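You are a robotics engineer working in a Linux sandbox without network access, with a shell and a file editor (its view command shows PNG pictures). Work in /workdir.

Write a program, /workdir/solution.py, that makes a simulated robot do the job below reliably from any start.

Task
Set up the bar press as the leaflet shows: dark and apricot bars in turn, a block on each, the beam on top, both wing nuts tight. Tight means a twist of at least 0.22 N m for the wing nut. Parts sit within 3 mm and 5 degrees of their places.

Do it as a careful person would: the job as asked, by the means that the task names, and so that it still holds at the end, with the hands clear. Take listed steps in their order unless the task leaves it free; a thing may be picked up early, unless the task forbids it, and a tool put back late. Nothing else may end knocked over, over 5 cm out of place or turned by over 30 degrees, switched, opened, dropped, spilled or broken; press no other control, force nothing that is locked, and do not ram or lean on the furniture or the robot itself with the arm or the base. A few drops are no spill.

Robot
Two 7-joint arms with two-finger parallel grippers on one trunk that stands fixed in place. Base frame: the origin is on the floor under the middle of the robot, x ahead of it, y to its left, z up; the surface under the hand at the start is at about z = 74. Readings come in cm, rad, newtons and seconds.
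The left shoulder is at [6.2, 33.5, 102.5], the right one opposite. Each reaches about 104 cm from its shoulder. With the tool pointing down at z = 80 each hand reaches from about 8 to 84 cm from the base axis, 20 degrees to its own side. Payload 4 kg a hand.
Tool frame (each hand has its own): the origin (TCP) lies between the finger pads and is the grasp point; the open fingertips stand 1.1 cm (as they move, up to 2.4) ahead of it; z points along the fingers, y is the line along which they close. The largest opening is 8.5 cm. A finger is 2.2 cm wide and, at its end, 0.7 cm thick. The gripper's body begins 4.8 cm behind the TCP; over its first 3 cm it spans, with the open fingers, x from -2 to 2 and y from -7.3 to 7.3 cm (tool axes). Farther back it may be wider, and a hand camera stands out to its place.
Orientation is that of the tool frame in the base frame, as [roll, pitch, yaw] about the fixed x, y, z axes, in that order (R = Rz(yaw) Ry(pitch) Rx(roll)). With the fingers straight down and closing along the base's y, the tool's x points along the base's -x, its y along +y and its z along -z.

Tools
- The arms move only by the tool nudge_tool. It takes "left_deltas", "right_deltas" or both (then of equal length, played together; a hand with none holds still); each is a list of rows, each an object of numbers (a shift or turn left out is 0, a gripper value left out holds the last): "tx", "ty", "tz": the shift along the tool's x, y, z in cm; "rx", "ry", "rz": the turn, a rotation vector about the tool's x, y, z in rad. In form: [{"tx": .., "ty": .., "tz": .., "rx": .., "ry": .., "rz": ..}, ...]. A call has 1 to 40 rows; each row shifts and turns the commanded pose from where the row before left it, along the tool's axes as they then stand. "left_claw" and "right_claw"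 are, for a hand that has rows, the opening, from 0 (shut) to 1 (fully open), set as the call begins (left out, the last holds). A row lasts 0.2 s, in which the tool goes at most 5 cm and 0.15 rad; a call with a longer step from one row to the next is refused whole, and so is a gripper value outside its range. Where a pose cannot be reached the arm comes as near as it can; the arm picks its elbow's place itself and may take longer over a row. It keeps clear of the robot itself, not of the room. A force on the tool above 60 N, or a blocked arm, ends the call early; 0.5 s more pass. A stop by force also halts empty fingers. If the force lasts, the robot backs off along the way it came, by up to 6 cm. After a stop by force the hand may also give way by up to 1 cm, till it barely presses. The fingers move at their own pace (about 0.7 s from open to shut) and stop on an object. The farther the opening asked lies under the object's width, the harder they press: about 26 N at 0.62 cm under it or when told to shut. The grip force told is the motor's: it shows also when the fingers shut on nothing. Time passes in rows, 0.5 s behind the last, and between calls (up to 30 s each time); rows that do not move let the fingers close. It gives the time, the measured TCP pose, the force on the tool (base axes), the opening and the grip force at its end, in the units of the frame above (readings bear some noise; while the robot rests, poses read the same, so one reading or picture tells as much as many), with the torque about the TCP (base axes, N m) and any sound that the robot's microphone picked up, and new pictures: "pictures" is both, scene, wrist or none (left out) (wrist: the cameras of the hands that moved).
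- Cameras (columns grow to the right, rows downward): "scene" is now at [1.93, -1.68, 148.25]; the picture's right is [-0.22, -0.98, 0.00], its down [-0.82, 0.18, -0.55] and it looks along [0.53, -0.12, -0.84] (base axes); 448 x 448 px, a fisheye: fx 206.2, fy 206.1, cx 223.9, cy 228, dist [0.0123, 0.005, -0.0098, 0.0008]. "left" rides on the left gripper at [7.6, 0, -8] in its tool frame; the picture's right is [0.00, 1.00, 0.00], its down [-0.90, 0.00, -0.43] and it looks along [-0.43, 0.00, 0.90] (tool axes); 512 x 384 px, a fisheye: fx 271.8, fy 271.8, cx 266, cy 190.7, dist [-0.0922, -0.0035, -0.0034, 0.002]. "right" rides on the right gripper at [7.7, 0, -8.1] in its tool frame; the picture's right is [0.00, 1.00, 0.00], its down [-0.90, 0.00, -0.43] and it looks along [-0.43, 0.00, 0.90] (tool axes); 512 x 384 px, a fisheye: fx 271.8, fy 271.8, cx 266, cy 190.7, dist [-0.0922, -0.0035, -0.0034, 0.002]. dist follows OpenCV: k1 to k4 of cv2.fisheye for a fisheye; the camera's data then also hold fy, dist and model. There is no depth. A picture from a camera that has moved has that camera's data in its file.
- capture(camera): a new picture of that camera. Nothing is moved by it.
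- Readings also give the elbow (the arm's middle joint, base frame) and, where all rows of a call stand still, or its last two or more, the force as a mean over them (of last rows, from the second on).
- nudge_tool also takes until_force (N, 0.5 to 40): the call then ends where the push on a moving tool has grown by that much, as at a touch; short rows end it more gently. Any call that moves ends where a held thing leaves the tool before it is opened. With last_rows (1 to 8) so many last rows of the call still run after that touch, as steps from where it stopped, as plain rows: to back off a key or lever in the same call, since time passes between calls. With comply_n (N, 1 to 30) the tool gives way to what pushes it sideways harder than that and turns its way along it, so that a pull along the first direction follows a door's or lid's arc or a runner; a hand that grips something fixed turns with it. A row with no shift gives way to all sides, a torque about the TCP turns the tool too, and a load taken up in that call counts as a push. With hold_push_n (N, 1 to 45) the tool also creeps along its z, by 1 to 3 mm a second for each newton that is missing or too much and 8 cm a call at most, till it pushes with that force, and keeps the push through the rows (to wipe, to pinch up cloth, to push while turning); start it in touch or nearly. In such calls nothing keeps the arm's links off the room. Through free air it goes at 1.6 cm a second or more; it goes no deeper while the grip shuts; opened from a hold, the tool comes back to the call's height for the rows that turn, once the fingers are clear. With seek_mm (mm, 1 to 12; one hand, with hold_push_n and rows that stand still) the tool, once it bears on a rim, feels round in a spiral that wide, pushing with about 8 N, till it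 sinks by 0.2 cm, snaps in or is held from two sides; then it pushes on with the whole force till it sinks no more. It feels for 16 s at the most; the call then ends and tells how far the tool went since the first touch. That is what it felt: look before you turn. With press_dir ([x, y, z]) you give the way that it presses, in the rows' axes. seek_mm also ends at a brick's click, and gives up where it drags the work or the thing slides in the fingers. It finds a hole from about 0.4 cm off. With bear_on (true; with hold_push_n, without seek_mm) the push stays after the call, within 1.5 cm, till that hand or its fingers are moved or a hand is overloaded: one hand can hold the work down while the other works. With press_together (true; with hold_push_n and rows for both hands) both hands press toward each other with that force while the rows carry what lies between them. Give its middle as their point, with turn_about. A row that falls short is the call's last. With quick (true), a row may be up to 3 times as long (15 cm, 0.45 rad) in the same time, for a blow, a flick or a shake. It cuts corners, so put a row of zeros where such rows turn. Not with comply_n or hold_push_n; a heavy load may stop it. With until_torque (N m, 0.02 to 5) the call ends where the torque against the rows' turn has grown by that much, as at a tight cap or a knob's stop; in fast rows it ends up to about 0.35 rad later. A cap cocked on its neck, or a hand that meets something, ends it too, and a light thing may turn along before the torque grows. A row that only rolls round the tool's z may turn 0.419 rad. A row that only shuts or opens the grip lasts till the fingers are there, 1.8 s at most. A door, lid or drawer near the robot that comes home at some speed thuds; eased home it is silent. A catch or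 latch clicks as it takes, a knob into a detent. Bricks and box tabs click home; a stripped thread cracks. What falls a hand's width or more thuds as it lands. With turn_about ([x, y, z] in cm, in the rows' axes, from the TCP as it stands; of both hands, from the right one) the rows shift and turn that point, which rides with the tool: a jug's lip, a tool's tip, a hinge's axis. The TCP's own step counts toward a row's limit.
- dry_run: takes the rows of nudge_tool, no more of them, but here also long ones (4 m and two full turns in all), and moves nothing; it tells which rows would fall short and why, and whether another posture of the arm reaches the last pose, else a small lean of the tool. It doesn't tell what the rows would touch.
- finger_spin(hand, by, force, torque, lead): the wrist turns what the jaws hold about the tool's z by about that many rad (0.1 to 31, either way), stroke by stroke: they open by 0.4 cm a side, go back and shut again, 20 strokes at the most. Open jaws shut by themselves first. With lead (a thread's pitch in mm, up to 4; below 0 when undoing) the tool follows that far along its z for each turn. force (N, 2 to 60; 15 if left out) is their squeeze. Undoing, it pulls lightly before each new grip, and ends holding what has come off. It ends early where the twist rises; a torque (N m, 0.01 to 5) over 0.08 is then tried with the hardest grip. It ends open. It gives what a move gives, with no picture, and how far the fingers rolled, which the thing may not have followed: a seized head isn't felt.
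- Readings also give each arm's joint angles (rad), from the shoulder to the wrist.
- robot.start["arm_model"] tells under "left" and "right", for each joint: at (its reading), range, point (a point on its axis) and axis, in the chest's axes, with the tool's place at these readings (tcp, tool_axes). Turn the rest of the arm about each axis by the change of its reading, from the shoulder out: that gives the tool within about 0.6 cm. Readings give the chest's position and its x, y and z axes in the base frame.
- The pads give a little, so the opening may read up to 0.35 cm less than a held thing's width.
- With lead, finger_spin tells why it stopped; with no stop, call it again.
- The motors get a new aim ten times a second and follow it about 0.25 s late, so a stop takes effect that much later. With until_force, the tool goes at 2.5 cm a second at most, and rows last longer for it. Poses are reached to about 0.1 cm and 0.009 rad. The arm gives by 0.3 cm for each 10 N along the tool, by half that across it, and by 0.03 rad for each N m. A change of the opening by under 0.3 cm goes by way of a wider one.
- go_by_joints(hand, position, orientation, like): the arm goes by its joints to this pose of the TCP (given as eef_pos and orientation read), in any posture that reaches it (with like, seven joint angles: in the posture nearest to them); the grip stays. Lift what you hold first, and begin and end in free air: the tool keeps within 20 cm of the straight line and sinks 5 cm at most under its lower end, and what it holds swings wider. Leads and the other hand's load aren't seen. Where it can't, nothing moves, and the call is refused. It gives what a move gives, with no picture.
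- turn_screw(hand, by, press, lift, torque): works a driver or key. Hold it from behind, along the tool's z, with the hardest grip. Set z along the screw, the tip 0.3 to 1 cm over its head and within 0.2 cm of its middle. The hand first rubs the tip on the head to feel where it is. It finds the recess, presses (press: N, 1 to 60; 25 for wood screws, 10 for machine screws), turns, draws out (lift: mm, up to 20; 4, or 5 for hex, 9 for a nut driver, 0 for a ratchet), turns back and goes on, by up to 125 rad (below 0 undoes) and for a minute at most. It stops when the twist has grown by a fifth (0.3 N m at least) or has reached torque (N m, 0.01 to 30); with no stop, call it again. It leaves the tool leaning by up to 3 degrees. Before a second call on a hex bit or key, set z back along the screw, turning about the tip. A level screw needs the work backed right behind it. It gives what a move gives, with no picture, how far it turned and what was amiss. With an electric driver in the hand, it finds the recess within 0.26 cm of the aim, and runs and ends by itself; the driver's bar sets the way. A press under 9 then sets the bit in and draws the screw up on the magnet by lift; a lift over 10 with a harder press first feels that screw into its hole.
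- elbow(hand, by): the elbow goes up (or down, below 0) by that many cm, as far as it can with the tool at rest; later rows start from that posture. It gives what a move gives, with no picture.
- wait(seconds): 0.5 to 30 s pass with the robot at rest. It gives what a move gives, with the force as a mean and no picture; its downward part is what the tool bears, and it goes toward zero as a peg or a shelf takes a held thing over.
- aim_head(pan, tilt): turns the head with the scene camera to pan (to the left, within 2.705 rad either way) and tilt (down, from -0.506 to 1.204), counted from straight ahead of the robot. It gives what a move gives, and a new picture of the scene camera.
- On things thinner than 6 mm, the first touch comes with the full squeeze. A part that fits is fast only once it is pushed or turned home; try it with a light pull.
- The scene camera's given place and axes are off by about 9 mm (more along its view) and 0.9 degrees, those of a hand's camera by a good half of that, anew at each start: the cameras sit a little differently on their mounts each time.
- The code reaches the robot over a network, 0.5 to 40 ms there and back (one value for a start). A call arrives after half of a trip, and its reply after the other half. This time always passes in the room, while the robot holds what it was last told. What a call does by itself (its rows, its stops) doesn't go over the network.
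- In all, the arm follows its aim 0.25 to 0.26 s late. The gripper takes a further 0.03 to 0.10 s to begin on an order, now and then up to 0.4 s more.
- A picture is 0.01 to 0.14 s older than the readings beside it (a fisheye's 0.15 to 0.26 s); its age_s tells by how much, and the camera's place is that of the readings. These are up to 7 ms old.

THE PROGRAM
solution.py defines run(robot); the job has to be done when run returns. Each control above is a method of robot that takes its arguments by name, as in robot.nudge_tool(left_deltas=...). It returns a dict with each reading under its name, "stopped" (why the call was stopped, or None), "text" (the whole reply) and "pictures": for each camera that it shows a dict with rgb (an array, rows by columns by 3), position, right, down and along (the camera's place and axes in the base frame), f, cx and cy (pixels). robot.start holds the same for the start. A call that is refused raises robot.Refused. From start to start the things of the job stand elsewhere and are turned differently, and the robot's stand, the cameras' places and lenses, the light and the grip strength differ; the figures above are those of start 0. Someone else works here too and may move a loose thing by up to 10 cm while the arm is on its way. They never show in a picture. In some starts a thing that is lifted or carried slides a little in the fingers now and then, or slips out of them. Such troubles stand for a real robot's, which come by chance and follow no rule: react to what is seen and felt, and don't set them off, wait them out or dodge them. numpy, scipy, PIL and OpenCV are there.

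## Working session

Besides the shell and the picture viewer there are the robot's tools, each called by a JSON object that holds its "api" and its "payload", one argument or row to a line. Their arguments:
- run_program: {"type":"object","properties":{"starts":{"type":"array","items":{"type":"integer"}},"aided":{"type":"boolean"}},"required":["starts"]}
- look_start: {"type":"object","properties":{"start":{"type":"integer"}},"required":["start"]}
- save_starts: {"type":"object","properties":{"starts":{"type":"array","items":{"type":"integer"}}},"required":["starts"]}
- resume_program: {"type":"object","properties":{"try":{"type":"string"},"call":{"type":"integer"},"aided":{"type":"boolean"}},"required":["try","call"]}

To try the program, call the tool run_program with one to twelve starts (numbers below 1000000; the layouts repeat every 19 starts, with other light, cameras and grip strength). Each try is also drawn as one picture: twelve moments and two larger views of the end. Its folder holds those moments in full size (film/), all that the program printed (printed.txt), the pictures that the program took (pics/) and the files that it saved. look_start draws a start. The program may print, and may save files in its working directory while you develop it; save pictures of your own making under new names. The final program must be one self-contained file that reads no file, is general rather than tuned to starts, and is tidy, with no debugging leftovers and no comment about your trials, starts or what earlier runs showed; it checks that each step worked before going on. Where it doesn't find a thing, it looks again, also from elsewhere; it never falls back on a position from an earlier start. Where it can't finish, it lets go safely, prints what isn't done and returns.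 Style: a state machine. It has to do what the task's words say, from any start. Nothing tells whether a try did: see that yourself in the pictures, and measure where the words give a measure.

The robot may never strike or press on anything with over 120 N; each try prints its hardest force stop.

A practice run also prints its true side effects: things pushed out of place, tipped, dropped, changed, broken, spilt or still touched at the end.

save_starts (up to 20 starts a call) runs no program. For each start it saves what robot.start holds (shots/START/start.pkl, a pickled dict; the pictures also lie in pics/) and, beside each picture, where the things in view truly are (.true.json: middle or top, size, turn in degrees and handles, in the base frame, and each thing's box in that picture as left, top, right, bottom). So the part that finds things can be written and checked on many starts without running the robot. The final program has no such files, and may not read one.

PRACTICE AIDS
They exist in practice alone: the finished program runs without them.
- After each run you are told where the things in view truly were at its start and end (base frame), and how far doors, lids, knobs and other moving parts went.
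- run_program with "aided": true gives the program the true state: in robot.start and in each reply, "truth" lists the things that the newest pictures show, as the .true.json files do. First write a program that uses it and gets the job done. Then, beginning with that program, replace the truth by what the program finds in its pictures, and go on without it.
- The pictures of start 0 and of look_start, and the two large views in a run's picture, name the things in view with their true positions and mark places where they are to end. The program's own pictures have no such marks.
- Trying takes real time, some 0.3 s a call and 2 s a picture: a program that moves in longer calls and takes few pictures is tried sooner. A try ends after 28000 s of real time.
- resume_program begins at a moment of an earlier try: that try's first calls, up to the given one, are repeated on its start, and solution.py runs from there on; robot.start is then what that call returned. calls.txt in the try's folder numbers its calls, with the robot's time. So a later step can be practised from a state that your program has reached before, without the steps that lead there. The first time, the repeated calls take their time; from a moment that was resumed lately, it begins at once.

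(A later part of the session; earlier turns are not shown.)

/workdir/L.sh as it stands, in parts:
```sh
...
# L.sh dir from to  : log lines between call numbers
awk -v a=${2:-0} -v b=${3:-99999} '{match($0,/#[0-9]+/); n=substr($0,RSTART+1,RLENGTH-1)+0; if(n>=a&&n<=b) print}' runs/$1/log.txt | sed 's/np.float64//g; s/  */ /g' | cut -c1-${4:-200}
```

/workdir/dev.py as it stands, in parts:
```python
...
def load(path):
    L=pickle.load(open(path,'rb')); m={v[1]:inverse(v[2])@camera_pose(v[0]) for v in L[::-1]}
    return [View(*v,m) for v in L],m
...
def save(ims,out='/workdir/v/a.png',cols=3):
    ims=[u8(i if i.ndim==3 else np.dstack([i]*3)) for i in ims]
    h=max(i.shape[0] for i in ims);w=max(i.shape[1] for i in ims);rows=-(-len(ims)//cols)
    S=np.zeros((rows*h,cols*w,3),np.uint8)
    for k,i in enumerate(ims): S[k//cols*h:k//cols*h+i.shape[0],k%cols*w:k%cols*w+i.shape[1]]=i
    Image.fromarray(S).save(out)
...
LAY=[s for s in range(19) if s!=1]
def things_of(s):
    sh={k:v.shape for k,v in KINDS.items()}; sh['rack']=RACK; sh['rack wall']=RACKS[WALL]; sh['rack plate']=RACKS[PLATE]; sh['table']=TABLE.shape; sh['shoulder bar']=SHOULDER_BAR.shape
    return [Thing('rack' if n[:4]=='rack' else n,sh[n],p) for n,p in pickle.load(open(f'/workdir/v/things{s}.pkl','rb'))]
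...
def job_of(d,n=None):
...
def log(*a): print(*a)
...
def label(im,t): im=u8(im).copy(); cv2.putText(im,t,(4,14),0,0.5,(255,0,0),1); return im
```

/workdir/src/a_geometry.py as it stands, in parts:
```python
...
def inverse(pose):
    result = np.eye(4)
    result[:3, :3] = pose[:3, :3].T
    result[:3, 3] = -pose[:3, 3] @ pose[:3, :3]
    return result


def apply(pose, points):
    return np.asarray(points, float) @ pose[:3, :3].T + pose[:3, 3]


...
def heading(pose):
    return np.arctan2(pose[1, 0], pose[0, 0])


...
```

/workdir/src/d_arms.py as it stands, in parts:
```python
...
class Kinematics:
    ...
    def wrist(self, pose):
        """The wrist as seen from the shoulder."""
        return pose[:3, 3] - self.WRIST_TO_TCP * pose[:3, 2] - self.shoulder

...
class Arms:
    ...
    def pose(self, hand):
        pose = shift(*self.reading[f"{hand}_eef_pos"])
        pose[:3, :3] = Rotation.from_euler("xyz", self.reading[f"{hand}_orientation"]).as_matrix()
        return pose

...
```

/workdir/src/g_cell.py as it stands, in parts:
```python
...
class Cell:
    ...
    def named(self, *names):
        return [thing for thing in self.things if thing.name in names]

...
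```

{"api": "run_program", "payload": {
  "starts": [38,39,40,41,42,43,44,45,46,47,49,51],
  "aided": true
}}

```text
start 38: the program ran to its end; ended at 752 s after 340 calls; force stops 0; side effects: none; picture: runs/035_start38/film.png
truly, at the start (base frame, cm): press base middle [61.8, -4.8, 80.6], turned -180.0 degrees; side wall middle [63.5, 20.7, 78.1], turned -92.0 degrees; side wall middle [68.3, 20.5, 78.1], turned -92.0 degrees; cross plate middle [43.0, 18.9, 77.6], turned -92.0 degrees; cross plate middle [46.4, 18.8, 77.6], turned -92.0 degrees; cross plate middle [49.8, 18.7, 77.6], turned -92.0 degrees; cross plate middle [53.2, 18.6, 77.6], turned -92.0 degrees; cross plate middle [56.6, 18.4, 77.6], turned -92.0 degrees; dark bar middle [48.9, -32.6, 76.4], turned -176.0 degrees; press block middle [55.6, -51.4, 75.6], turned 81.0 degrees; apricot bar middle [62.1, -38.8, 76.8], turned 17.0 degrees; press block middle [36.5, -9.5, 77.2], turned -180.0 degrees; dark bar middle [43.7, -21.8, 76.4], turned 96.0 degrees; press block middle [35.6, -23.1, 77.2], turned 178.0 degrees; apricot bar middle [73.4, -40.7, 75.7], turned 80.0 degrees; press block middle [40.4, -41.7, 77.2], turned 134.0 degrees
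truly, at the end (base frame, cm): press base middle [62.0, -4.7, 80.6], turned 180.0 degrees; side wall middle [62.0, -0.2, 78.9], turned 180.0 degrees; side wall middle [80.3, 43.7, 74.5], turned -97.0 degrees; cross plate middle [43.0, 18.9, 77.6], turned -92.0 degrees; cross plate middle [46.4, 18.8, 77.6], turned -92.0 degrees; cross plate middle [49.8, 18.7, 77.6], turned -92.0 degrees; cross plate middle [53.2, 18.6, 77.6], turned -92.0 degrees; cross plate middle [56.6, 18.4, 77.6], turned -92.0 degrees; dark bar middle [48.9, -32.6, 76.4], turned -176.0 degrees; press block middle [55.6, -51.4, 75.6], turned 81.0 degrees; apricot bar middle [62.1, -38.8, 76.8], turned 17.0 degrees; press block middle [36.5, -9.5, 77.2], turned -180.0 degrees; dark bar middle [43.7, -21.8, 76.4], turned 96.0 degrees; press block middle [35.6, -23.1, 77.2], turned 178.0 degrees; apricot bar middle [73.4, -40.7, 75.7], turned 80.0 degrees; press block middle [40.4, -41.7, 77.2], turned 134.0 degrees
earm on something outside); the commanded pose is now the measured one.
Setback in recover: the left arm was stopped in row 2 (left hand): the arm was blocked (forearm on something outside); the commanded pose is now the measured one.
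Setback in recover: the left arm was stopped in row 2 (left hand): the arm was blocked (forearm on something outside); the commanded pose is now the measured one.
Setback in recover: the left arm was stopped in row 2 (left hand): the arm was blocked; the commanded pose is now the measured one.
Setback in recover: the left arm was stopped in row 2 (left hand): the arm was blocked (forearm on something outside); the commanded pose is now the measured one.
Setback in search: the left arm was stopped in row 3 (left hand): the arm was blocked (forearm on something outside); the commanded pose is now the measured one.
Setback in recover: the left arm was stopped in row 2 (left hand): the arm was blocked; the commanded pose is now the measured one.
Setback in search: the left arm was stopped in row 4 (left hand): the arm was blocked (forearm on something outside); the commanded pose is now the measured one.
Setback in restock: the left arm was stopped in row 3 (left hand): the arm was blocked (forearm on something outside); the commanded pose is now the measured one.
Setback in recover: the left arm was stopped in row 2 (left hand): the arm was blocked (forearm on something outside); the commanded pose is now the measured one.
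Setback in recover: the left arm was stopped in row 2 (left hand): the arm was blocked (forearm on something outside); the commanded pose is now the measured one.
Setback in search: the left arm was stopped in row 3 (left hand): the arm was blocked (forearm on something outside); the commanded pose is now the measured one.
Setback in recover: the left arm was stopped in row 2 (left hand): the arm was blocked; the commanded pose is now the measured one.
Setback in finish: the left arm was stopped in row 3 (left hand): the arm was blocked; the commanded pose is now the measured one.
Setback in recover: the left arm was stopped in row 2 (left hand): the arm was blocked; the commanded pose is now the measured one.
Setback in finish: the left arm was stopped in row 3 (left hand): the arm was blocked; the commanded pose is now the measured one.
Setback in recover: the left arm was stopped in row 2 (left hand): the arm was blocked; the commanded pose is now the measured one.
Not done: 1 x wall, 1 x plate not fitted.

start 39: the program ran to its end; ended at 553 s after 271 calls; force stops 0; side effects: none; picture: runs/035_start39/film.png
truly, at the start (base frame, cm): press base middle [68.2, -7.4, 80.7], turned 114.0 degrees; side wall middle [67.5, 17.0, 78.1], turned -90.0 degrees; side wall middle [72.3, 17.0, 78.1], turned -90.0 degrees; cross plate middle [47.1, 14.5, 77.6], turned -90.0 degrees; cross plate middle [50.5, 14.5, 77.6], turned -90.0 degrees; cross plate middle [53.9, 14.5, 77.6], turned -90.0 degrees; cross plate middle [57.3, 14.5, 77.6], turned -90.0 degrees; cross plate middle [60.7, 14.5, 77.6], turned -90.0 degrees; dark bar middle [42.4, -29.4, 76.4], turned -167.0 degrees; press block middle [43.1, -2.6, 77.2], turned 26.0 degrees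; apricot bar middle [79.3, -42.8, 75.0], turned 16.0 degrees; press block middle [46.2, -47.2, 77.2], turned -174.0 degrees; dark bar middle [54.1, -25.3, 76.4], turned 78.0 degrees; press block middle [60.5, -53.5, 75.8], turned 72.0 degrees; apricot bar middle [68.2, -32.4, 76.8], turned 58.0 degrees; press block middle [41.0, -41.8, 77.2], turned 173.0 degrees
truly, at the end (base frame, cm): press base middle [68.1, -7.4, 80.7], turned 114.0 degrees; side wall middle [64.1, -9.2, 79.0], turned 114.0 degrees; side wall middle [72.3, -5.5, 79.0], turned -66.0 degrees; cross plate middle [47.1, 14.5, 77.6], turned -90.0 degrees; cross plate middle [68.2, -7.3, 79.6], turned 24.0 degrees; cross plate middle [53.9, 14.5, 77.6], turned -90.0 degrees; cross plate middle [57.3, 14.5, 77.6], turned -90.0 degrees; cross plate middle [60.7, 14.5, 77.6], turned -90.0 degrees; dark bar middle [42.4, -29.4, 76.4], turned -167.0 degrees; press block middle [43.1, -2.6, 77.2], turned 26.0 degrees; apricot bar middle [79.3, -42.8, 75.0], turned 16.0 degrees; press block middle [46.2, -47.2, 77.2], turned -174.0 degrees; dark bar middle [54.1, -25.3, 76.4], turned 78.0 degrees; press block middle [60.5, -53.5, 75.8], turned 72.0 degrees; apricot bar middle [68.2, -32.4, 76.8], turned 58.0 degrees; press block middle [41.0, -41.8, 77.2], turned 173.0 degrees
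Setback in align: the wall has slipped out of the fingers.
Setback in align: the wall has slipped out of the fingers.
Setback in align: the plate has slipped out of the fingers.
The press is set up and both wing nuts are tight.

start 40: the program ran to its end; ended at 843 s after 390 calls; force stops 0; side effects: none; picture: runs/035_start40/film.png
truly, at the start (base frame, cm): press base middle [56.8, 11.0, 80.7], turned -90.0 degrees; side wall middle [61.4, 36.0, 78.1], turned -90.0 degrees; side wall middle [66.2, 36.0, 78.1], turned -90.0 degrees; cross plate middle [41.0, 33.5, 77.6], turned -90.0 degrees; cross plate middle [44.4, 33.5, 77.6], turned -90.0 degrees; cross plate middle [47.8, 33.5, 77.6], turned -90.0 degrees; cross plate middle [51.2, 33.5, 77.6], turned -90.0 degrees; cross plate middle [54.6, 33.5, 77.6], turned -90.0 degrees; dark bar middle [75.1, -16.5, 75.0], turned -82.0 degrees; press block middle [50.8, -7.5, 77.2], turned -90.0 degrees; apricot bar middle [63.3, -19.3, 76.8], turned -90.0 degrees; press block middle [40.7, -4.3, 77.2], turned 70.0 degrees; dark bar middle [73.0, 8.2, 75.0], turned 10.0 degrees; press block middle [35.4, -16.5, 77.2], turned 171.0 degrees; apricot bar middle [51.5, -33.2, 75.9], turned -161.0 degrees; press block middle [40.3, -27.4, 77.2], turned -54.0 degrees
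truly, at the end (base frame, cm): press base middle [56.9, 11.1, 80.7], turned -90.0 degrees; side wall middle [52.3, 11.1, 79.0], turned 90.0 degrees; side wall middle [61.4, 11.1, 79.0], turned 90.0 degrees; cross plate middle [40.9, 33.6, 77.6], turned -90.0 degrees; cross plate middle [44.3, 33.5, 77.6], turned -90.0 degrees; cross plate middle [47.7, 33.5, 77.6], turned -90.0 degrees; cross plate middle [56.8, 11.1, 79.6], turned 180.0 degrees; cross plate middle [54.5, 33.5, 77.6], turned -90.0 degrees; dark bar middle [75.1, -16.5, 75.0], turned -82.0 degrees; press block middle [50.8, -7.5, 77.2], turned -90.0 degrees; apricot bar middle [63.3, -19.3, 76.8], turned -90.0 degrees; press block middle [40.7, -4.3, 77.2], turned 70.0 degrees; dark bar middle [73.0, 8.2, 75.0], turned 10.0 degrees; press block middle [35.4, -16.5, 77.2], turned 171.0 degrees; apricot bar middle [51.5, -33.2, 75.9], turned -161.0 degrees; press block middle [40.3, -27.4, 77.2], turned -54.0 degrees
Setback in align: the wall has slipped out of the fingers.
Setback in insert: the wall does not go down into its groove.
Setback in align: the wall has slipped out of the fingers.
Setback in align: the plate has slipped out of the fingers.
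The press is set up and both wing nuts are tight.

start 41: the program ran to its end; ended at 1506 s after 563 calls; force stops 0; side effects: none; picture: runs/035_start41/film.png
truly, at the start (base frame, cm): press base middle [51.8, 6.0, 80.7], turned -90.0 degrees; side wall middle [56.4, 31.0, 78.1], turned -90.0 degrees; side wall middle [61.2, 31.0, 78.1], turned -90.0 degrees; cross plate middle [36.0, 28.5, 77.6], turned -90.0 degrees; cross plate middle [39.4, 28.5, 77.6], turned -90.0 degrees; cross plate middle [42.8, 28.5, 77.6], turned -90.0 degrees; cross plate middle [46.2, 28.5, 77.6], turned -90.0 degrees; cross plate middle [49.6, 28.5, 77.6], turned -90.0 degrees; dark bar middle [57.1, -22.5, 76.8], turned 145.0 degrees; press block middle [37.5, -13.0, 77.2], turned 155.0 degrees; apricot bar middle [69.1, -28.2, 75.5], turned 36.0 degrees; press block middle [30.5, -24.0, 77.2], turned -165.0 degrees; dark bar middle [41.3, -39.1, 75.7], turned -131.0 degrees; press block middle [45.9, -13.7, 77.2], turned 15.0 degrees; apricot bar middle [50.7, -39.5, 75.0], turned -56.0 degrees; press block middle [39.5, -30.4, 77.2], turned 116.0 degrees
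truly, at the end (base frame, cm): 
Setback in align: the wall has slipped out of the fingers.
Setback in align: the plate has slipped out of the fingers.
Setback in align: the plate has slipped out of the fingers.
Not done: 2 x plate not fitted.

start 42: the program ran to its end; ended at 1079 s after 458 calls; force stops 0; side effects: none; picture: runs/035_start42/film.png
truly, at the start (base frame, cm): press base middle [60.0, 3.2, 80.7], turned 2.0 degrees; side wall middle [61.4, 21.0, 78.1], turned -90.0 degrees; side wall middle [66.2, 21.0, 78.1], turned -90.0 degrees; cross plate middle [41.0, 18.5, 77.6], turned -90.0 degrees; cross plate middle [44.4, 18.5, 77.6], turned -90.0 degrees; cross plate middle [47.8, 18.5, 77.6], turned -90.0 degrees; cross plate middle [51.2, 18.5, 77.6], turned -90.0 degrees; cross plate middle [54.6, 18.5, 77.6], turned -90.0 degrees; dark bar middle [63.3, -34.8, 76.8], turned 88.0 degrees; press block middle [50.5, -27.6, 77.2], turned -170.0 degrees; apricot bar middle [64.7, -48.4, 75.0], turned -100.0 degrees; press block middle [42.0, -41.2, 77.2], turned 160.0 degrees; dark bar middle [69.9, -16.3, 76.4], turned 116.0 degrees; press block middle [50.8, -34.5, 77.2], turned -90.0 degrees; apricot bar middle [62.5, -26.6, 76.8], turned -49.0 degrees; press block middle [52.7, -49.0, 75.8], turned 104.0 degrees
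truly, at the end (base frame, cm): press base middle [60.0, 3.2, 80.7], turned 2.0 degrees; side wall middle [60.2, -1.3, 79.0], turned -178.0 degrees; side wall middle [59.9, 7.7, 79.0], turned 2.0 degrees; cross plate middle [41.0, 18.5, 77.6], turned -89.0 degrees; cross plate middle [52.9, 19.5, 77.8], turned 91.0 degrees; cross plate middle [47.8, 18.8, 77.6], turned -89.0 degrees; cross plate middle [51.1, 18.9, 77.6], turned -89.0 degrees; cross plate middle [54.7, 18.9, 77.6], turned -89.0 degrees; dark bar middle [63.3, -34.8, 76.8], turned 88.0 degrees; press block middle [50.5, -27.6, 77.2], turned -170.0 degrees; apricot bar middle [64.7, -48.4, 75.0], turned -100.0 degrees; press block middle [42.0, -41.2, 77.2], turned 160.0 degrees; dark bar middle [69.9, -16.3, 76.4], turned 116.0 degrees; press block middle [50.8, -34.5, 77.2], turned -90.0 degrees; apricot bar middle [62.5, -26.6, 76.8], turned -49.0 degrees; press block middle [52.7, -49.0, 75.8], turned 104.0 degrees
Setback in align: the plate has slipped out of the fingers.
Setback in search: there is no way to take the plate.
Setback in search: there is no way to take the plate.
Setback in inspect: there is no way to take the plate.
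Setback in search: there is no way to take the plate.
Setback in search: there is no way to take the plate.
Setback in search: there is no way to take the plate.
Setback in inspect: there is no way to take the plate.
Setback in search: there is no way to take the plate.
Setback in search: there is no way to take the plate.
Setback in search: there is no way to take the plate.
Setback in inspect: there is no way to take the plate.
Setback in search: there is no way to take the plate.
Setback in search: there is no way to take the plate.
Not done: 3 x plate not fitted.

start 43: the program ran to its end; ended at 1527 s after 574 calls; force stops 0; side effects: none; picture: runs/035_start43/film.png
truly, at the start (base frame, cm): press base middle [39.8, 3.3, 80.7], turned -91.0 degrees; side wall middle [47.8, 26.2, 78.1], turned -92.0 degrees; side wall middle [52.6, 26.1, 78.1], turned -92.0 degrees; cross plate middle [27.3, 24.3, 77.6], turned -92.0 degrees; cross plate middle [30.7, 24.2, 77.6], turned -92.0 degrees; cross plate middle [34.1, 24.1, 77.6], turned -92.0 degrees; cross plate middle [37.5, 24.0, 77.6], turned -92.0 degrees; cross plate middle [40.9, 23.9, 77.6], turned -92.0 degrees; dark bar middle [58.6, -11.7, 75.0], turned -5.0 degrees; press block middle [36.0, -17.0, 77.2], turned -92.0 degrees; apricot bar middle [48.4, -25.5, 76.8], turned 38.0 degrees; press block middle [35.5, -22.0, 77.2], turned 81.0 degrees; dark bar middle [45.8, -42.2, 75.6], turned -92.0 degrees; press block middle [31.5, -43.1, 76.6], turned -141.0 degrees; apricot bar middle [49.2, -17.6, 76.8], turned -95.0 degrees; press block middle [29.7, -32.3, 77.2], turned 85.0 degrees
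truly, at the end (base frame, cm): press base middle [39.8, 3.3, 80.7], turned -91.0 degrees; side wall middle [35.3, 3.4, 79.0], turned 89.0 degrees; side wall middle [44.4, 3.3, 79.0], turned -91.0 degrees; cross plate middle [27.5, 24.5, 77.6], turned -91.0 degrees; cross plate middle [30.9, 24.5, 77.6], turned -91.0 degrees; cross plate middle [34.2, 24.4, 77.7], turned -91.0 degrees; cross plate middle [36.1, 24.7, 77.2], turned -91.0 degrees; cross plate middle [39.8, 3.3, 79.6], turned -1.0 degrees; press block middle [36.0, -17.0, 77.2], turned -92.0 degrees; dark bar middle [45.8, -42.2, 75.6], turned -92.0 degrees; press block middle [31.5, -43.1, 76.6], turned -141.0 degrees; press beam middle [24.7, 6.0, 76.2], turned 86.0 degrees; plate holder middle [34.3, 24.4, 76.1], turned -91.0 degrees; wall holder middle [50.3, 26.2, 76.2], turned -92.0 degrees; grey cutting board middle [38.0, 1.5, 74.7], turned -92.0 degrees; bar press leaflet middle [74.7, 5.9, 87.3], turned -83.0 degrees
Setback in align: the wall has slipped out of the fingers.
Setback in align: the wall has slipped out of the fingers.
Setback in align: the right arm was stopped in row 7 (right hand): the held thing left the tool; the commanded pose is now the measured one.
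Not done: 1 x plate not fitted.

start 44: the program ran to its end; ended at 492 s after 265 calls; force stops 0; side effects: none; picture: runs/035_start44/film.png
truly, at the start (base frame, cm): press base middle [46.1, 2.6, 80.7], turned -91.0 degrees; side wall middle [51.1, 27.5, 78.1], turned -91.0 degrees; side wall middle [55.9, 27.5, 78.1], turned -91.0 degrees; cross plate middle [30.6, 25.3, 77.6], turned -91.0 degrees; cross plate middle [34.0, 25.3, 77.6], turned -91.0 degrees; cross plate middle [37.4, 25.2, 77.6], turned -91.0 degrees; cross plate middle [40.8, 25.2, 77.6], turned -91.0 degrees; cross plate middle [44.2, 25.1, 77.6], turned -91.0 degrees; dark bar middle [30.3, -31.3, 76.4], turned 105.0 degrees; press block middle [49.0, -45.0, 75.8], turned 54.0 degrees; apricot bar middle [58.2, -6.0, 76.4], turned 79.0 degrees; press block middle [31.5, -42.6, 75.8], turned -89.0 degrees; dark bar middle [54.2, -26.0, 76.8], turned 143.0 degrees; press block middle [41.2, -25.7, 77.2], turned 43.0 degrees; apricot bar middle [64.1, -31.9, 75.0], turned 64.0 degrees; press block middle [38.1, -16.4, 77.2], turned 127.0 degrees
truly, at the end (base frame, cm): press base middle [46.1, 2.6, 80.7], turned -91.0 degrees; side wall middle [41.6, 2.6, 79.0], turned 89.0 degrees; side wall middle [50.6, 2.5, 79.0], turned -91.0 degrees; cross plate middle [30.5, 25.3, 77.6], turned -91.0 degrees; cross plate middle [33.9, 25.3, 77.6], turned -91.0 degrees; cross plate middle [37.3, 25.2, 77.6], turned -91.0 degrees; cross plate middle [40.7, 25.2, 77.6], turned -91.0 degrees; cross plate middle [37.4, 42.9, 75.5], turned -91.0 degrees; dark bar middle [30.3, -31.3, 76.4], turned 105.0 degrees; press block middle [49.0, -45.0, 75.8], turned 54.0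 degrees; apricot bar middle [58.2, -6.0, 76.4], turned 79.0 degrees; press block middle [31.5, -42.6, 75.8], turned -89.0 degrees; dark bar middle [54.2, -26.0, 76.8], turned 143.0 degrees; press block middle [41.2, -25.7, 77.2], turned 43.0 degrees; apricot bar middle [64.1, -31.9, 75.0], turned 64.0 degrees; press block middle [38.1, -16.4, 77.2], turned 127.0 degrees
(left hand): the arm was blocked (forearm on something outside); the commanded pose is now the measured one.
Setback in recover: the left arm was stopped in row 2 (left hand): the arm was blocked; the commanded pose is now the measured one.
Setback in recover: the left arm was stopped in row 2 (left hand): the arm was blocked; the commanded pose is now the measured one.
Setback in recover: the left arm was stopped in row 2 (left hand): the arm was blocked; the commanded pose is now the measured one.
Setback in recover: the left arm was stopped in row 2 (left hand): the arm was blocked; the commanded pose is now the measured one.
Setback in recover: the left arm was stopped in row 2 (left hand): the arm was blocked; the commanded pose is now the measured one.
Setback in recover: the left arm was stopped in row 2 (left hand): the arm was blocked (forearm on something outside); the commanded pose is now the measured one.
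Setback in recover: the left arm was stopped in row 2 (left hand): the arm was blocked; the commanded pose is now the measured one.
Setback in recover: the left arm was stopped in row 2 (left hand): the arm was blocked; the commanded pose is now the measured one.
Setback in recover: the left arm was stopped in row 2 (left hand): the arm was blocked (forearm on something outside); the commanded pose is now the measured one.
Setback in recover: the left arm was stopped in row 2 (left hand): the arm was blocked (forearm on something outside); the commanded pose is now the measured one.
Setback in recover: the left arm was stopped in row 2 (left hand): the arm was blocked (forearm on something outside); the commanded pose is now the measured one.
Setback in recover: the left arm was stopped in row 2 (left hand): the arm was blocked (forearm on something outside); the commanded pose is now the measured one.
Setback in recover: the left arm was stopped in row 5 (left hand): the arm was blocked (forearm on something outside); the commanded pose is now the measured one.
Setback in search: the left arm was stopped in row 4 (left hand): the arm was blocked (forearm on something outside); the commanded pose is now the measured one.
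Setback in recover: the left arm was stopped in row 2 (left hand): the arm was blocked; the commanded pose is now the measured one.
Setback in recover: the left arm was stopped in row 2 (left hand): the arm was blocked (forearm on something outside); the commanded pose is now the measured one.
Not done: 2 x plate not fitted.

start 45: the program ran to its end; ended at 717 s after 349 calls; force stops 0; side effects: none; picture: runs/035_start45/film.png
truly, at the start (base frame, cm): press base middle [59.4, 5.8, 80.7], turned 178.0 degrees; side wall middle [60.4, 37.0, 78.1], turned -89.0 degrees; side wall middle [65.2, 37.1, 78.1], turned -89.0 degrees; cross plate middle [40.1, 34.1, 77.6], turned -89.0 degrees; cross plate middle [43.5, 34.1, 77.6], turned -89.0 degrees; cross plate middle [46.9, 34.2, 77.6], turned -89.0 degrees; cross plate middle [50.3, 34.3, 77.6], turned -89.0 degrees; cross plate middle [53.7, 34.4, 77.6], turned -89.0 degrees; dark bar middle [37.1, -16.1, 76.4], turned -2.0 degrees; press block middle [49.6, 18.2, 77.2], turned -46.0 degrees; apricot bar middle [74.7, -17.8, 75.0], turned -172.0 degrees; press block middle [47.8, -25.2, 77.2], turned 128.0 degrees; dark bar middle [68.9, -32.6, 75.0], turned 95.0 degrees; press block middle [48.7, -11.7, 77.2], turned 141.0 degrees; apricot bar middle [45.1, -33.4, 75.0], turned -92.0 degrees; press block middle [38.3, -25.4, 77.2], turned -144.0 degrees
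truly, at the end (base frame, cm): press base middle [59.3, 5.8, 80.7], turned 178.0 degrees; side wall middle [59.6, 10.3, 79.0], turned -2.0 degrees; side wall middle [59.2, 1.3, 79.0], turned -2.0 degrees; cross plate middle [40.2, 34.1, 77.6], turned -89.0 degrees; cross plate middle [43.6, 34.2, 77.6], turned -89.0 degrees; cross plate middle [47.0, 34.2, 77.6], turned -89.0 degrees; cross plate middle [59.4, 5.8, 79.6], turned -92.0 degrees; cross plate middle [55.8, 5.9, 79.6], turned 88.0 degrees; dark bar middle [37.1, -16.1, 76.4], turned -2.0 degrees; press block middle [49.6, 18.2, 77.2], turned -46.0 degrees; apricot bar middle [74.7, -17.8, 75.0], turned -172.0 degrees; press block middle [47.8, -25.2, 77.2], turned 128.0 degrees; dark bar middle [68.9, -32.6, 75.0], turned 95.0 degrees; press block middle [48.7, -11.7, 77.2], turned 141.0 degrees; apricot bar middle [45.1, -33.4, 75.0], turned -92.0 degrees; press block middle [38.3, -25.4, 77.2], turned -144.0 degrees
Setback in align: the wall has slipped out of the fingers.
Setback in align: the plate has slipped out of the fingers.
Setback in align: the plate has slipped out of the fingers.
The press is set up and both wing nuts are tight.

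start 46: the program ran to its end; ended at 1070 s after 471 calls; force stops 0; side effects: none; picture: runs/035_start46/film.png
truly, at the start (base frame, cm): press base middle [41.8, 6.0, 80.7], turned -90.0 degrees; side wall middle [46.4, 31.0, 78.1], turned -90.0 degrees; side wall middle [51.2, 31.0, 78.1], turned -90.0 degrees; cross plate middle [26.0, 28.5, 77.6], turned -90.0 degrees; cross plate middle [29.4, 28.5, 77.6], turned -90.0 degrees; cross plate middle [32.8, 28.5, 77.6], turned -90.0 degrees; cross plate middle [36.2, 28.5, 77.6], turned -90.0 degrees; cross plate middle [39.6, 28.5, 77.6], turned -90.0 degrees; dark bar middle [58.5, -21.4, 75.0], turned -160.0 degrees; press block middle [35.2, -10.1, 77.2], turned -85.0 degrees; apricot bar middle [54.4, 4.6, 76.4], turned 48.0 degrees; press block middle [37.7, -29.9, 77.2], turned 147.0 degrees; dark bar middle [48.3, -18.7, 76.8], turned -90.0 degrees; press block middle [26.8, -28.7, 77.2], turned -46.0 degrees; apricot bar middle [52.5, -39.6, 75.5], turned 93.0 degrees; press block middle [23.6, -12.5, 77.2], turned -5.0 degrees
truly, at the end (base frame, cm): press base middle [41.8, 6.0, 80.7], turned -90.0 degrees; side wall middle [46.3, 6.0, 79.0], turned -90.0 degrees; side wall middle [37.3, 6.0, 79.0], turned 90.0 degrees; cross plate middle [25.0, 28.3, 77.6], turned -89.0 degrees; cross plate middle [28.3, 28.3, 77.6], turned -89.0 degrees; cross plate middle [30.2, 28.4, 77.2], turned -89.0 degrees; cross plate middle [41.8, 6.0, 79.6], turned 0.0 degrees; cross plate middle [41.7, 9.6, 79.6], turned 179.0 degrees; dark bar middle [58.5, -21.4, 75.0], turned -160.0 degrees; press block middle [35.2, -10.1, 77.2], turned -85.0 degrees; apricot bar middle [54.4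, 4.6, 76.4], turned 48.0 degrees; press block middle [37.7, -29.9, 77.2], turned 147.0 degrees; dark bar middle [48.3, -18.7, 76.8], turned -90.0 degrees; press block middle [26.8, -28.7, 77.2], turned -46.0 degrees; apricot bar middle [52.5, -39.6, 75.5], turned 93.0 degrees; press block middle [23.6, -12.5, 77.2], turned -5.0 degrees
Setback in align: the wall has slipped out of the fingers.
Setback in align: the plate has slipped out of the fingers.
Setback in pick: the plate is not between the fingers.
Setback in examine: the left arm was stopped in row 11 (left hand): the held thing left the tool; the commanded pose is now the measured one.
Setback in pick: the plate has slipped out of the fingers.
Setback in align: the plate has slipped out of the fingers.
The press is set up and both wing nuts are tight.

start 47: the program ran to its end; ended at 562 s after 260 calls; force stops 0; side effects: none; picture: runs/035_start47/film.png
truly, at the start (base frame, cm): press base middle [56.8, 1.0, 80.7], turned -90.0 degrees; side wall middle [61.4, 26.0, 78.1], turned -90.0 degrees; side wall middle [66.2, 26.0, 78.1], turned -90.0 degrees; cross plate middle [41.0, 23.5, 77.6], turned -90.0 degrees; cross plate middle [44.4, 23.5, 77.6], turned -90.0 degrees; cross plate middle [47.8, 23.5, 77.6], turned -90.0 degrees; cross plate middle [51.2, 23.5, 77.6], turned -90.0 degrees; cross plate middle [54.6, 23.5, 77.6], turned -90.0 degrees; dark bar middle [64.3, -27.5, 76.8], turned -17.0 degrees; press block middle [76.3, -8.2, 75.4], turned 179.0 degrees; apricot bar middle [73.7, -41.1, 75.0], turned -56.0 degrees; press block middle [72.8, -25.8, 75.8], turned -3.0 degrees; dark bar middle [56.9, -43.8, 75.7], turned -51.0 degrees; press block middle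 [48.3, -44.6, 76.5], turned 170.0 degrees; apricot bar middle [63.3, -34.9, 76.8], turned -90.0 degrees; press block middle [47.9, -27.1, 77.2], turned 52.0 degrees
truly, at the end (base frame, cm): press base middle [56.8, 1.0, 80.7], turned -90.0 degrees; side wall middle [61.3, 1.0, 79.0], turned -90.0 degrees; side wall middle [52.3, 1.0, 79.0], turned 90.0 degrees; cross plate middle [41.0, 23.5, 77.6], turned -90.0 degrees; cross plate middle [44.4, 23.5, 77.6], turned -90.0 degrees; cross plate middle [47.8, 23.5, 77.6], turned -90.0 degrees; cross plate middle [56.7, 1.1, 79.6], turned 0.0 degrees; cross plate middle [54.6, 23.5, 77.6], turned -90.0 degrees; dark bar middle [64.3, -27.5, 76.8], turned -17.0 degrees; press block middle [76.3, -8.2, 75.4], turned 179.0 degrees; apricot bar middle [73.7, -41.1, 75.0], turned -56.0 degrees; press block middle [72.8, -25.8, 75.8], turned -3.0 degrees; dark bar middle [56.9, -43.8, 75.7], turned -51.0 degrees; press block middle [48.3, -44.6, 76.5], turned 170.0 degrees; apricot bar middle [63.3, -34.9, 76.8], turned -90.0 degrees; press block middle [47.9, -27.1, 77.2], turned 52.0 degrees
Setback in align: the wall has slipped out of the fingers.
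Setback in align: the wall has slipped out of the fingers.
Setback in align: the left arm did not get where it should.
The press is set up and both wing nuts are tight.

start 49: the program ran to its end; ended at 709 s after 303 calls; force stops 0; side effects: none; picture: runs/035_start49/film.png
truly, at the start (base frame, cm): press base middle [63.1, 0.3, 80.7], turned 89.0 degrees; side wall middle [66.5, 26.6, 78.1], turned -89.0 degrees; side wall middle [71.3, 26.6, 78.1], turned -89.0 degrees; cross plate middle [46.1, 23.9, 77.6], turned -89.0 degrees; cross plate middle [49.5, 23.9, 77.6], turned -89.0 degrees; cross plate middle [52.9, 24.0, 77.6], turned -89.0 degrees; cross plate middle [56.3, 24.0, 77.6], turned -89.0 degrees; cross plate middle [59.7, 24.0, 77.6], turned -89.0 degrees; dark bar middle [45.7, -21.9, 76.4], turned -68.0 degrees; press block middle [63.5, -43.5, 76.6], turned 39.0 degrees; apricot bar middle [55.9, -45.2, 75.0], turned 2.0 degrees; press block middle [42.2, -11.6, 77.2], turned -32.0 degrees; dark bar middle [75.0, -6.7, 76.4], turned -156.0 degrees; press block middle [49.2, -44.2, 75.8], turned -96.0 degrees; apricot bar middle [80.3, -23.7, 75.0], turned 68.0 degrees; press block middle [42.4, -30.8, 77.2], turned 92.0 degrees
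truly, at the end (base frame, cm): press base middle [63.1, 0.3, 80.7], turned 89.0 degrees; side wall middle [58.6, 0.3, 79.0], turned 89.0 degrees; side wall middle [67.6, 0.2, 79.0], turned -91.0 degrees; cross plate middle [46.2, 23.9, 77.6], turned -89.0 degrees; cross plate middle [49.6, 24.0, 77.6], turned -89.0 degrees; cross plate middle [53.0, 24.0, 77.6], turned -90.0 degrees; cross plate middle [63.1, 0.3, 79.6], turned -1.0 degrees; cross plate middle [59.8, 24.1, 77.6], turned -89.0 degrees; dark bar middle [45.7, -21.9, 76.4], turned -68.0 degrees; press block middle [63.5, -43.5, 76.6], turned 39.0 degrees; apricot bar middle [55.9, -45.2, 75.0], turned 2.0 degrees; press block middle [42.2, -11.6, 77.2], turned -32.0 degrees; dark bar middle [75.0, -6.7, 76.4], turned -156.0 degrees; press block middle [49.2, -44.2, 75.8], turned -96.0 degrees; apricot bar middle [80.3, -23.7, 75.0], turned 68.0 degrees; press block middle [42.4, -30.8, 77.2], turned 92.0 degrees
Setback in align: the wall has slipped out of the fingers.
Setback in align: the left arm did not get where it should.
Setback in align: the plate has slipped out of the fingers.
Setback in pick: the plate is not between the fingers.
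The press is set up and both wing nuts are tight.

start 51: the program ran to its end; ended at 624 s after 292 calls; force stops 0; side effects: none; picture: runs/035_start51/film.png
truly, at the start (base frame, cm): press base middle [56.8, 1.0, 80.7], turned -90.0 degrees; side wall middle [61.4, 26.0, 78.1], turned -90.0 degrees; side wall middle [66.2, 26.0, 78.1], turned -90.0 degrees; cross plate middle [41.0, 23.5, 77.6], turned -90.0 degrees; cross plate middle [44.4, 23.5, 77.6], turned -90.0 degrees; cross plate middle [47.8, 23.5, 77.6], turned -90.0 degrees; cross plate middle [51.2, 23.5, 77.6], turned -90.0 degrees; cross plate middle [54.6, 23.5, 77.6], turned -90.0 degrees; dark bar middle [74.8, -28.6, 75.0], turned 68.0 degrees; press block middle [51.8, -23.4, 77.2], turned -141.0 degrees; apricot bar middle [62.7, -26.1, 76.8], turned -113.0 degrees; press block middle [40.6, -17.4, 77.2], turned 163.0 degrees; dark bar middle [50.9, -33.5, 76.4], turned -113.0 degrees; press block middle [40.2, -32.7, 77.2], turned 77.0 degrees; apricot bar middle [67.3, -43.2, 75.9], turned -160.0 degrees; press block middle [54.1, -43.7, 75.8], turned -99.0 degrees
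truly, at the end (base frame, cm): press base middle [56.8, 1.0, 80.7], turned -90.0 degrees; side wall middle [61.3, 1.0, 79.0], turned -90.0 degrees; side wall middle [52.3, 1.0, 79.0], turned 90.0 degrees; cross plate middle [40.9, 23.5, 77.6], turned -90.0 degrees; cross plate middle [44.3, 23.5, 77.6], turned -90.0 degrees; cross plate middle [56.8, 4.6, 79.6], turned 0.0 degrees; cross plate middle [56.8, 1.0, 79.6], turned -180.0 degrees; cross plate middle [54.5, 23.6, 77.6], turned -90.0 degrees; dark bar middle [74.8, -28.6, 75.0], turned 68.0 degrees; press block middle [51.8, -23.4, 77.2], turned -141.0 degrees; apricot bar middle [62.7, -26.1, 76.8], turned -113.0 degrees; press block middle [40.6, -17.4, 77.2], turned 163.0 degrees; dark bar middle [50.9, -33.5, 76.4], turned -113.0 degrees; press block middle [40.2, -32.7, 77.2], turned 77.0 degrees; apricot bar middle [67.3, -43.2, 75.9], turned -160.0 degrees; press block middle [54.1, -43.7, 75.8], turned -99.0 degrees
Setback in align: the wall has slipped out of the fingers.
Setback in align: the plate has slipped out of the fingers.
Setback in align: the plate has slipped out of the fingers.
The press is set up and both wing nuts are tight.
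```

```bash
cd /workdir; for s in 38 44; do echo == $s; grep -n -m1 -B14 -A10 "something outside" runs/035_start$s/log.txt | sed 's/^[0-9]*[-:]//' | cut -c1-220; done; grep -n "left_joint\|elbow" runs/035_start44/calls.txt | head -3; tail -5 runs/035_start44/calls.txt | cut -c1-250
```

```text
== 38
[516s #214]   dragged [0. 3. 0.] [ 0.  -0.6  2.3] 
[518s #215] > search
[543s #233]   locate wall 0 [(5, 2.06, 0.91, 3.8, 0.0, [76.0, 33.6, 74.6]), (1, 2.05, 0.92, 3.79, 0.0, [76.0, 33.6, 74.6]), (6, 2.05, 0.91, 3.8, 0.0, [76.0, 33.6, 74.6])]
[543s #233]   slots [0.0, -4.5]
[543s #233]   plan drag left 0.0 1.29 at [76.02 33.61 74.59] tilt 89.629 grip [0.52 2.88 1.71] [-0.21 -0.96  0.2 ]
[543s #233] > drag
[592s #238]   dragged [2.12 2.12 0.  ] [-1.3 -2.5  7.3] 
[593s #239] > search
[616s #257]   locate wall 0 [(1, 2.05, 0.92, 3.76, 0.0, [80.3, 38.0, 74.5]), (0, 2.05, 0.92, 3.76, 0.0, [80.3, 38.0, 74.5]), (3, 2.05, 0.92, 3.76, 0.0, [80.3, 38.0, 74.5])]
[616s #257]   slots [-0.6, -4.0]
[616s #257]   plan drag left 0.0 1.29 at [80.28 38.03 74.54] tilt 88.941 grip [-0.5   2.86  1.74] [ 0.21 -0.96  0.19]
[616s #257] > drag
[659s #262]   dragged [0. 3. 0.] [-0.5 -1.4  2.7] 
[661s #263] > search
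[670s #264] SETBACK search the left arm was stopped in row 40 (left hand): the arm was blocked (forearm on something outside); the commanded pose is now the measured one
[670s #264] > recover
[673s #268] > search
[675s #269] SETBACK search the left arm was stopped in row 5 (left hand): the arm was blocked (forearm on something outside); the commanded pose is now the measured one
[675s #269] > recover
[679s #273] > restock
[680s #274] SETBACK restock the left arm was stopped in row 3 (left hand): the arm was blocked (forearm on something outside); the commanded pose is now the measured one
[680s #274] > recover
[684s #278] SETBACK recover the left arm was stopped in row 2 (left hand): the arm was blocked (forearm on something outside); the commanded pose is now the measured one
[684s #278] > recover
[688s #282] SETBACK recover the left arm was stopped in row 2 (left hand): the arm was blocked (forearm on something outside); the commanded pose is now the measured one
== 44
[327s #155]   hover 0.882 [-0.03  0.05  0.  ] False
[331s #157]   at grip [ 0.02  0.07 -0.09] [ 0.  -0.2 -0.3] 
[332s #158]   closed [ 0.02  0.07 -0.08] [-0.1 -0.1 -0.2] 0.27 21.6
[334s #159] INJECT f
[344s #165] SETBACK align the plate has slipped out of the fingers
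[344s #165] > recover
[346s #166] lost at [38.93 40.08 85.78]
[347s #167] > search
[373s #185]   locate plate 1 [(2, 2.2, 0.94, 4.2, 0.0, [37.4, 42.9, 75.6]), (8, 2.2, 0.94, 4.22, 0.0, [37.4, 42.9, 75.6]), (12, 2.2, 0.94, 4.21, 0.0, [37.4, 42.9, 75.6])]
[373s #185]   plan hand over left 3.6 5.272 at [37.4  42.9  75.58] tilt 87.899 grip [3.98 1.17 1.8 ] [-0.64 -0.77  0.  ]
[408s #186] SETBACK pick the left arm was stopped in row 25 (left hand): the arm was blocked; the commanded pose is now the measured one
[408s #186] > recover
[412s #190] SETBACK recover the left arm was stopped in row 2 (left hand): the arm was blocked; the commanded pose is now the measured one
[412s #190] > recover
[416s #194] SETBACK recover the left arm was stopped in row 2 (left hand): the arm was blocked (forearm on something outside); the commanded pose is now the measured one
[416s #194] > recover
[421s #198] SETBACK recover the left arm was stopped in row 2 (left hand): the arm was blocked; the commanded pose is now the measured one
[421s #198] > recover
[425s #202] SETBACK recover the left arm was stopped in row 2 (left hand): the arm was blocked; the commanded pose is now the measured one
[425s #202] > recover
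[428s #206] SETBACK recover the left arm was stopped in row 2 (left hand): the arm was blocked; the commanded pose is now the measured one
[428s #206] > recover
[433s #210] SETBACK recover the left arm was stopped in row 2 (left hand): the arm was blocked; the commanded pose is now the measured one
[433s #210] > recover
[437s #214] SETBACK recover the left arm was stopped in row 2 (left hand): the arm was blocked; the commanded pose is now the measured one
22:22 47.2 s elbow
64:64 150.1 s elbow
263:263 486.8 s elbow
261 484.6 s nudge_tool
262 485.8 s nudge_tool
263 486.8 s elbow
264 489.3 s nudge_tool
265 491.7 s elbow
```

View /workdir/runs/035_start44/film.png

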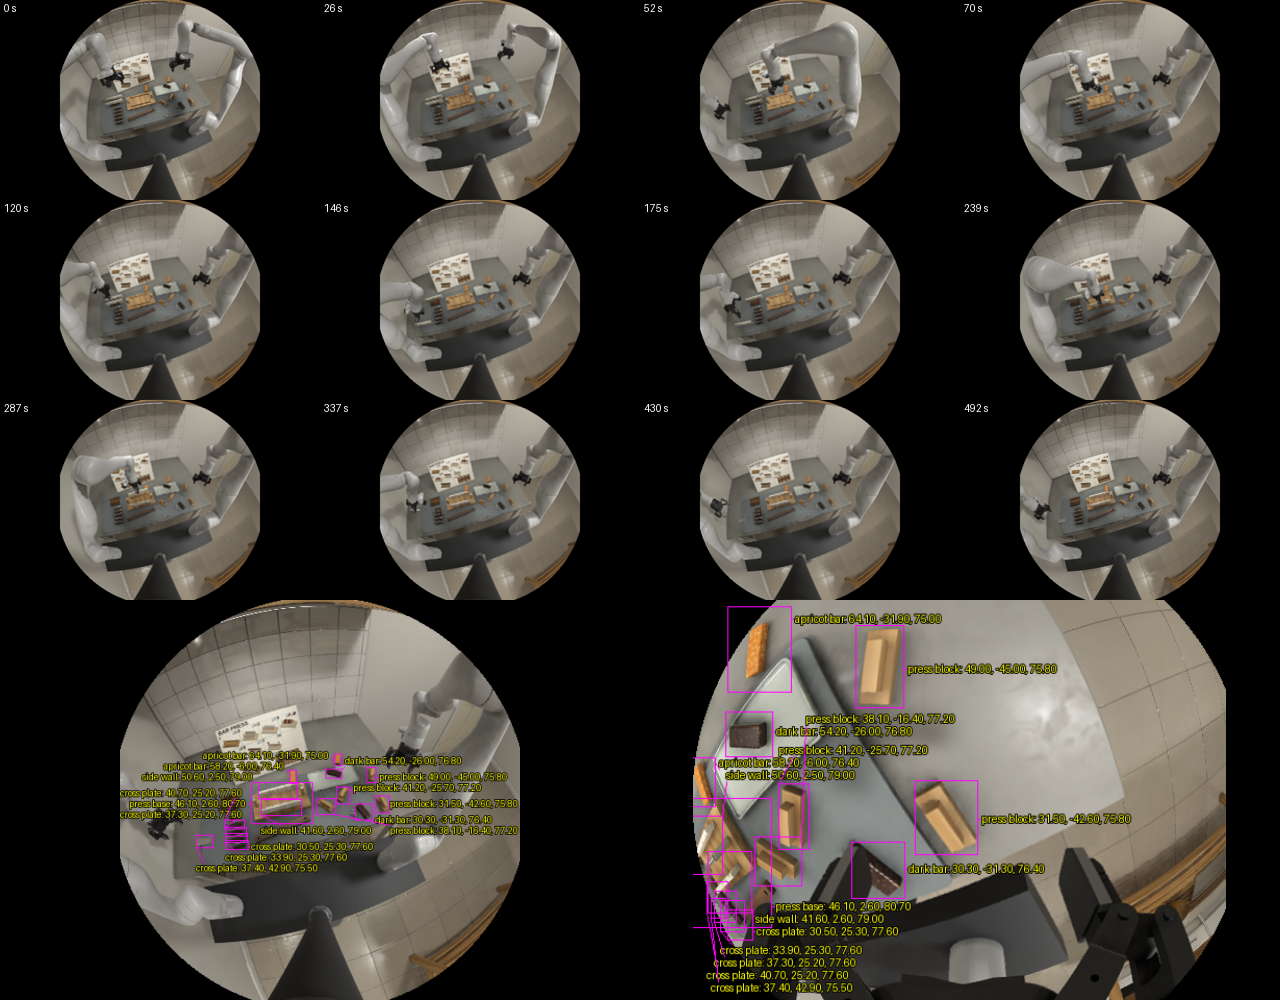

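```bash
cd /workdir; cat > /tmp/p.py <<'Q'
exec(open('/workdir/dev.py').read())
for d,ns in (('035_start38',None),('035_start44',None),('031_start29',None)):
    d='runs/'+d; L=open(d+'/log.txt').read()
    import re
    bl=[int(m) for m in re.findall(r'#(\d+)\] SETBACK.*blocked',L)]
    for f in sorted(glob.glob(d+'/state*.pkl')):
        n=int(f[-8:-4])
        if any(0<=n-b<6 for b in bl):
            D=pickle.load(open(f,'rb')); S=D['start']; job=job_of(d,n); mat=job.named('mat')[0]; p=job.arms.pose('left'); k=job.arms.kinematics['left']
            w=k.wrist(p)+k.shoulder
            loc=lambda q:apply(inverse(mat.pose),q).round(1)
            print(d,n,'mat',mat.pose[:2,3],round(heading(mat.pose),3),'elbow',loc(S['left_elbow']),'wrist',loc(w),'tcp',loc(p[:3,3]),np.array(S['left_joint angles']))
ims=[np.array(Image.open(f'/workdir/shots/{s}/pics/000_scene.png').convert('RGB'))[::2,::2] for s in range(19)]
save([label(i,str(k)) for k,i in enumerate(ims)],cols=7)
for s in LAY:
    m=[t for t in things_of(s) if t.name=='mat'][0]; print(s,m.pose[:2,3].round(1),round(np.degrees(heading(m.pose))),end='; ')
Q
python /tmp/p.py
```

```text
runs/035_start38 268 mat [53.39 -4.07] 1.536 elbow [52.1 15.  45.9] wrist [ 60.9 -15.1  46.7] tcp [ 48.3 -22.4  19.3] [-0.41  1.11 -0.32  0.47 -0.19  1.48 -1.34]
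runs/035_start38 294 mat [53.39 -4.07] 1.536 elbow [50.5 13.3 44.2] wrist [ 60.7 -13.9  56.3] tcp [ 45.9 -18.3  29.5] [-0.36  1.16 -0.32  0.03 -0.26  1.95 -1.48]
runs/035_start38 302 mat [53.39 -4.07] 1.536 elbow [49.9 13.7 44.9] wrist [ 60.8 -13.3  57.5] tcp [ 45.8 -18.5  30.9] [-0.35  1.12  0.38  0.04 -0.95  1.95 -1.51]
runs/035_start38 318 mat [53.39 -4.07] 1.536 elbow [50.4 14.5 47.1] wrist [ 60.6 -11.4  61.1] tcp [ 45.3 -17.1  34.8] [-0.36  1.07  0.42  0.04 -1.03  1.99 -1.53]
runs/035_start44 250 mat [41.65  2.73] 1.56 elbow [52.5 17.4 57.4] wrist [ 58.7 -13.2  55.9] tcp [41.5 -0.9 33.2] [-0.85  0.78 -0.77  1.03 -0.03  2.05 -0.54]
runs/031_start29 490 mat [42.44  5.56] 1.592 elbow [58.7 22.6 52.8] wrist [31.2  7.2 51.8] tcp [31.8  6.7 20.8] [-1.14  0.92 -1.91  2.07  0.87  1.53 -1.42]
runs/031_start29 498 mat [42.44  5.56] 1.592 elbow [58.2 26.8 54.9] wrist [35.2  5.6 55.7] tcp [36.7  4.9 24.7] [-1.26  0.86 -1.9   1.92  0.85  1.59 -1.2 ]
runs/031_start29 502 mat [42.44  5.56] 1.592 elbow [58.2 28.9 55.5] wrist [37.5  5.2 56.2] tcp [38.6  4.7 25.2] [-1.32  0.83 -1.87  1.89  0.82  1.58 -1.11]
runs/031_start29 506 mat [42.44  5.56] 1.592 elbow [57.8 30.4 56.3] wrist [39.6  4.8 56. ] tcp [40.4  4.7 25. ] [-1.37  0.81 -1.82  1.87  0.81  1.55 -1.05]
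runs/031_start29 514 mat [42.44  5.56] 1.592 elbow [58.9 30.7 55.3] wrist [41.9  4.2 53.1] tcp [42.5  4.4 22.1] [-1.38  0.84 -1.73  1.89  0.85  1.49 -1.03]
runs/031_start29 519 mat [42.44  5.56] 1.592 elbow [57.6 31.6 56.9] wrist [42.2  4.7 52.5] tcp [42.5  4.6 21.5] [-1.41  0.8  -1.69  1.91  0.82  1.42 -0.98]
0 [53.5 -4. ] 88; 2 [52.2 11. ] 90; 3 [47.2  6. ] 90; 4 [52.3 -4.1] 90; 5 [37.9  1.5] 88; 6 [41.6  2.7] 89; 7 [51.7 11.8] 91; 8 [36.8  6.1] 90; 9 [52.2  1. ] 90; 10 [41.6  5.6] 90; 11 [57.5  1.4] 91; 12 [42.1  1.1] 89; 13 [52.1  1. ] 90; 14 [47.2 -9.1] 90; 15 [42.3 -4. ] 90; 16 [42.  6.] 89; 17 [42.1  2.1] 91; 18 [52.2 -4. ] 90; 
```

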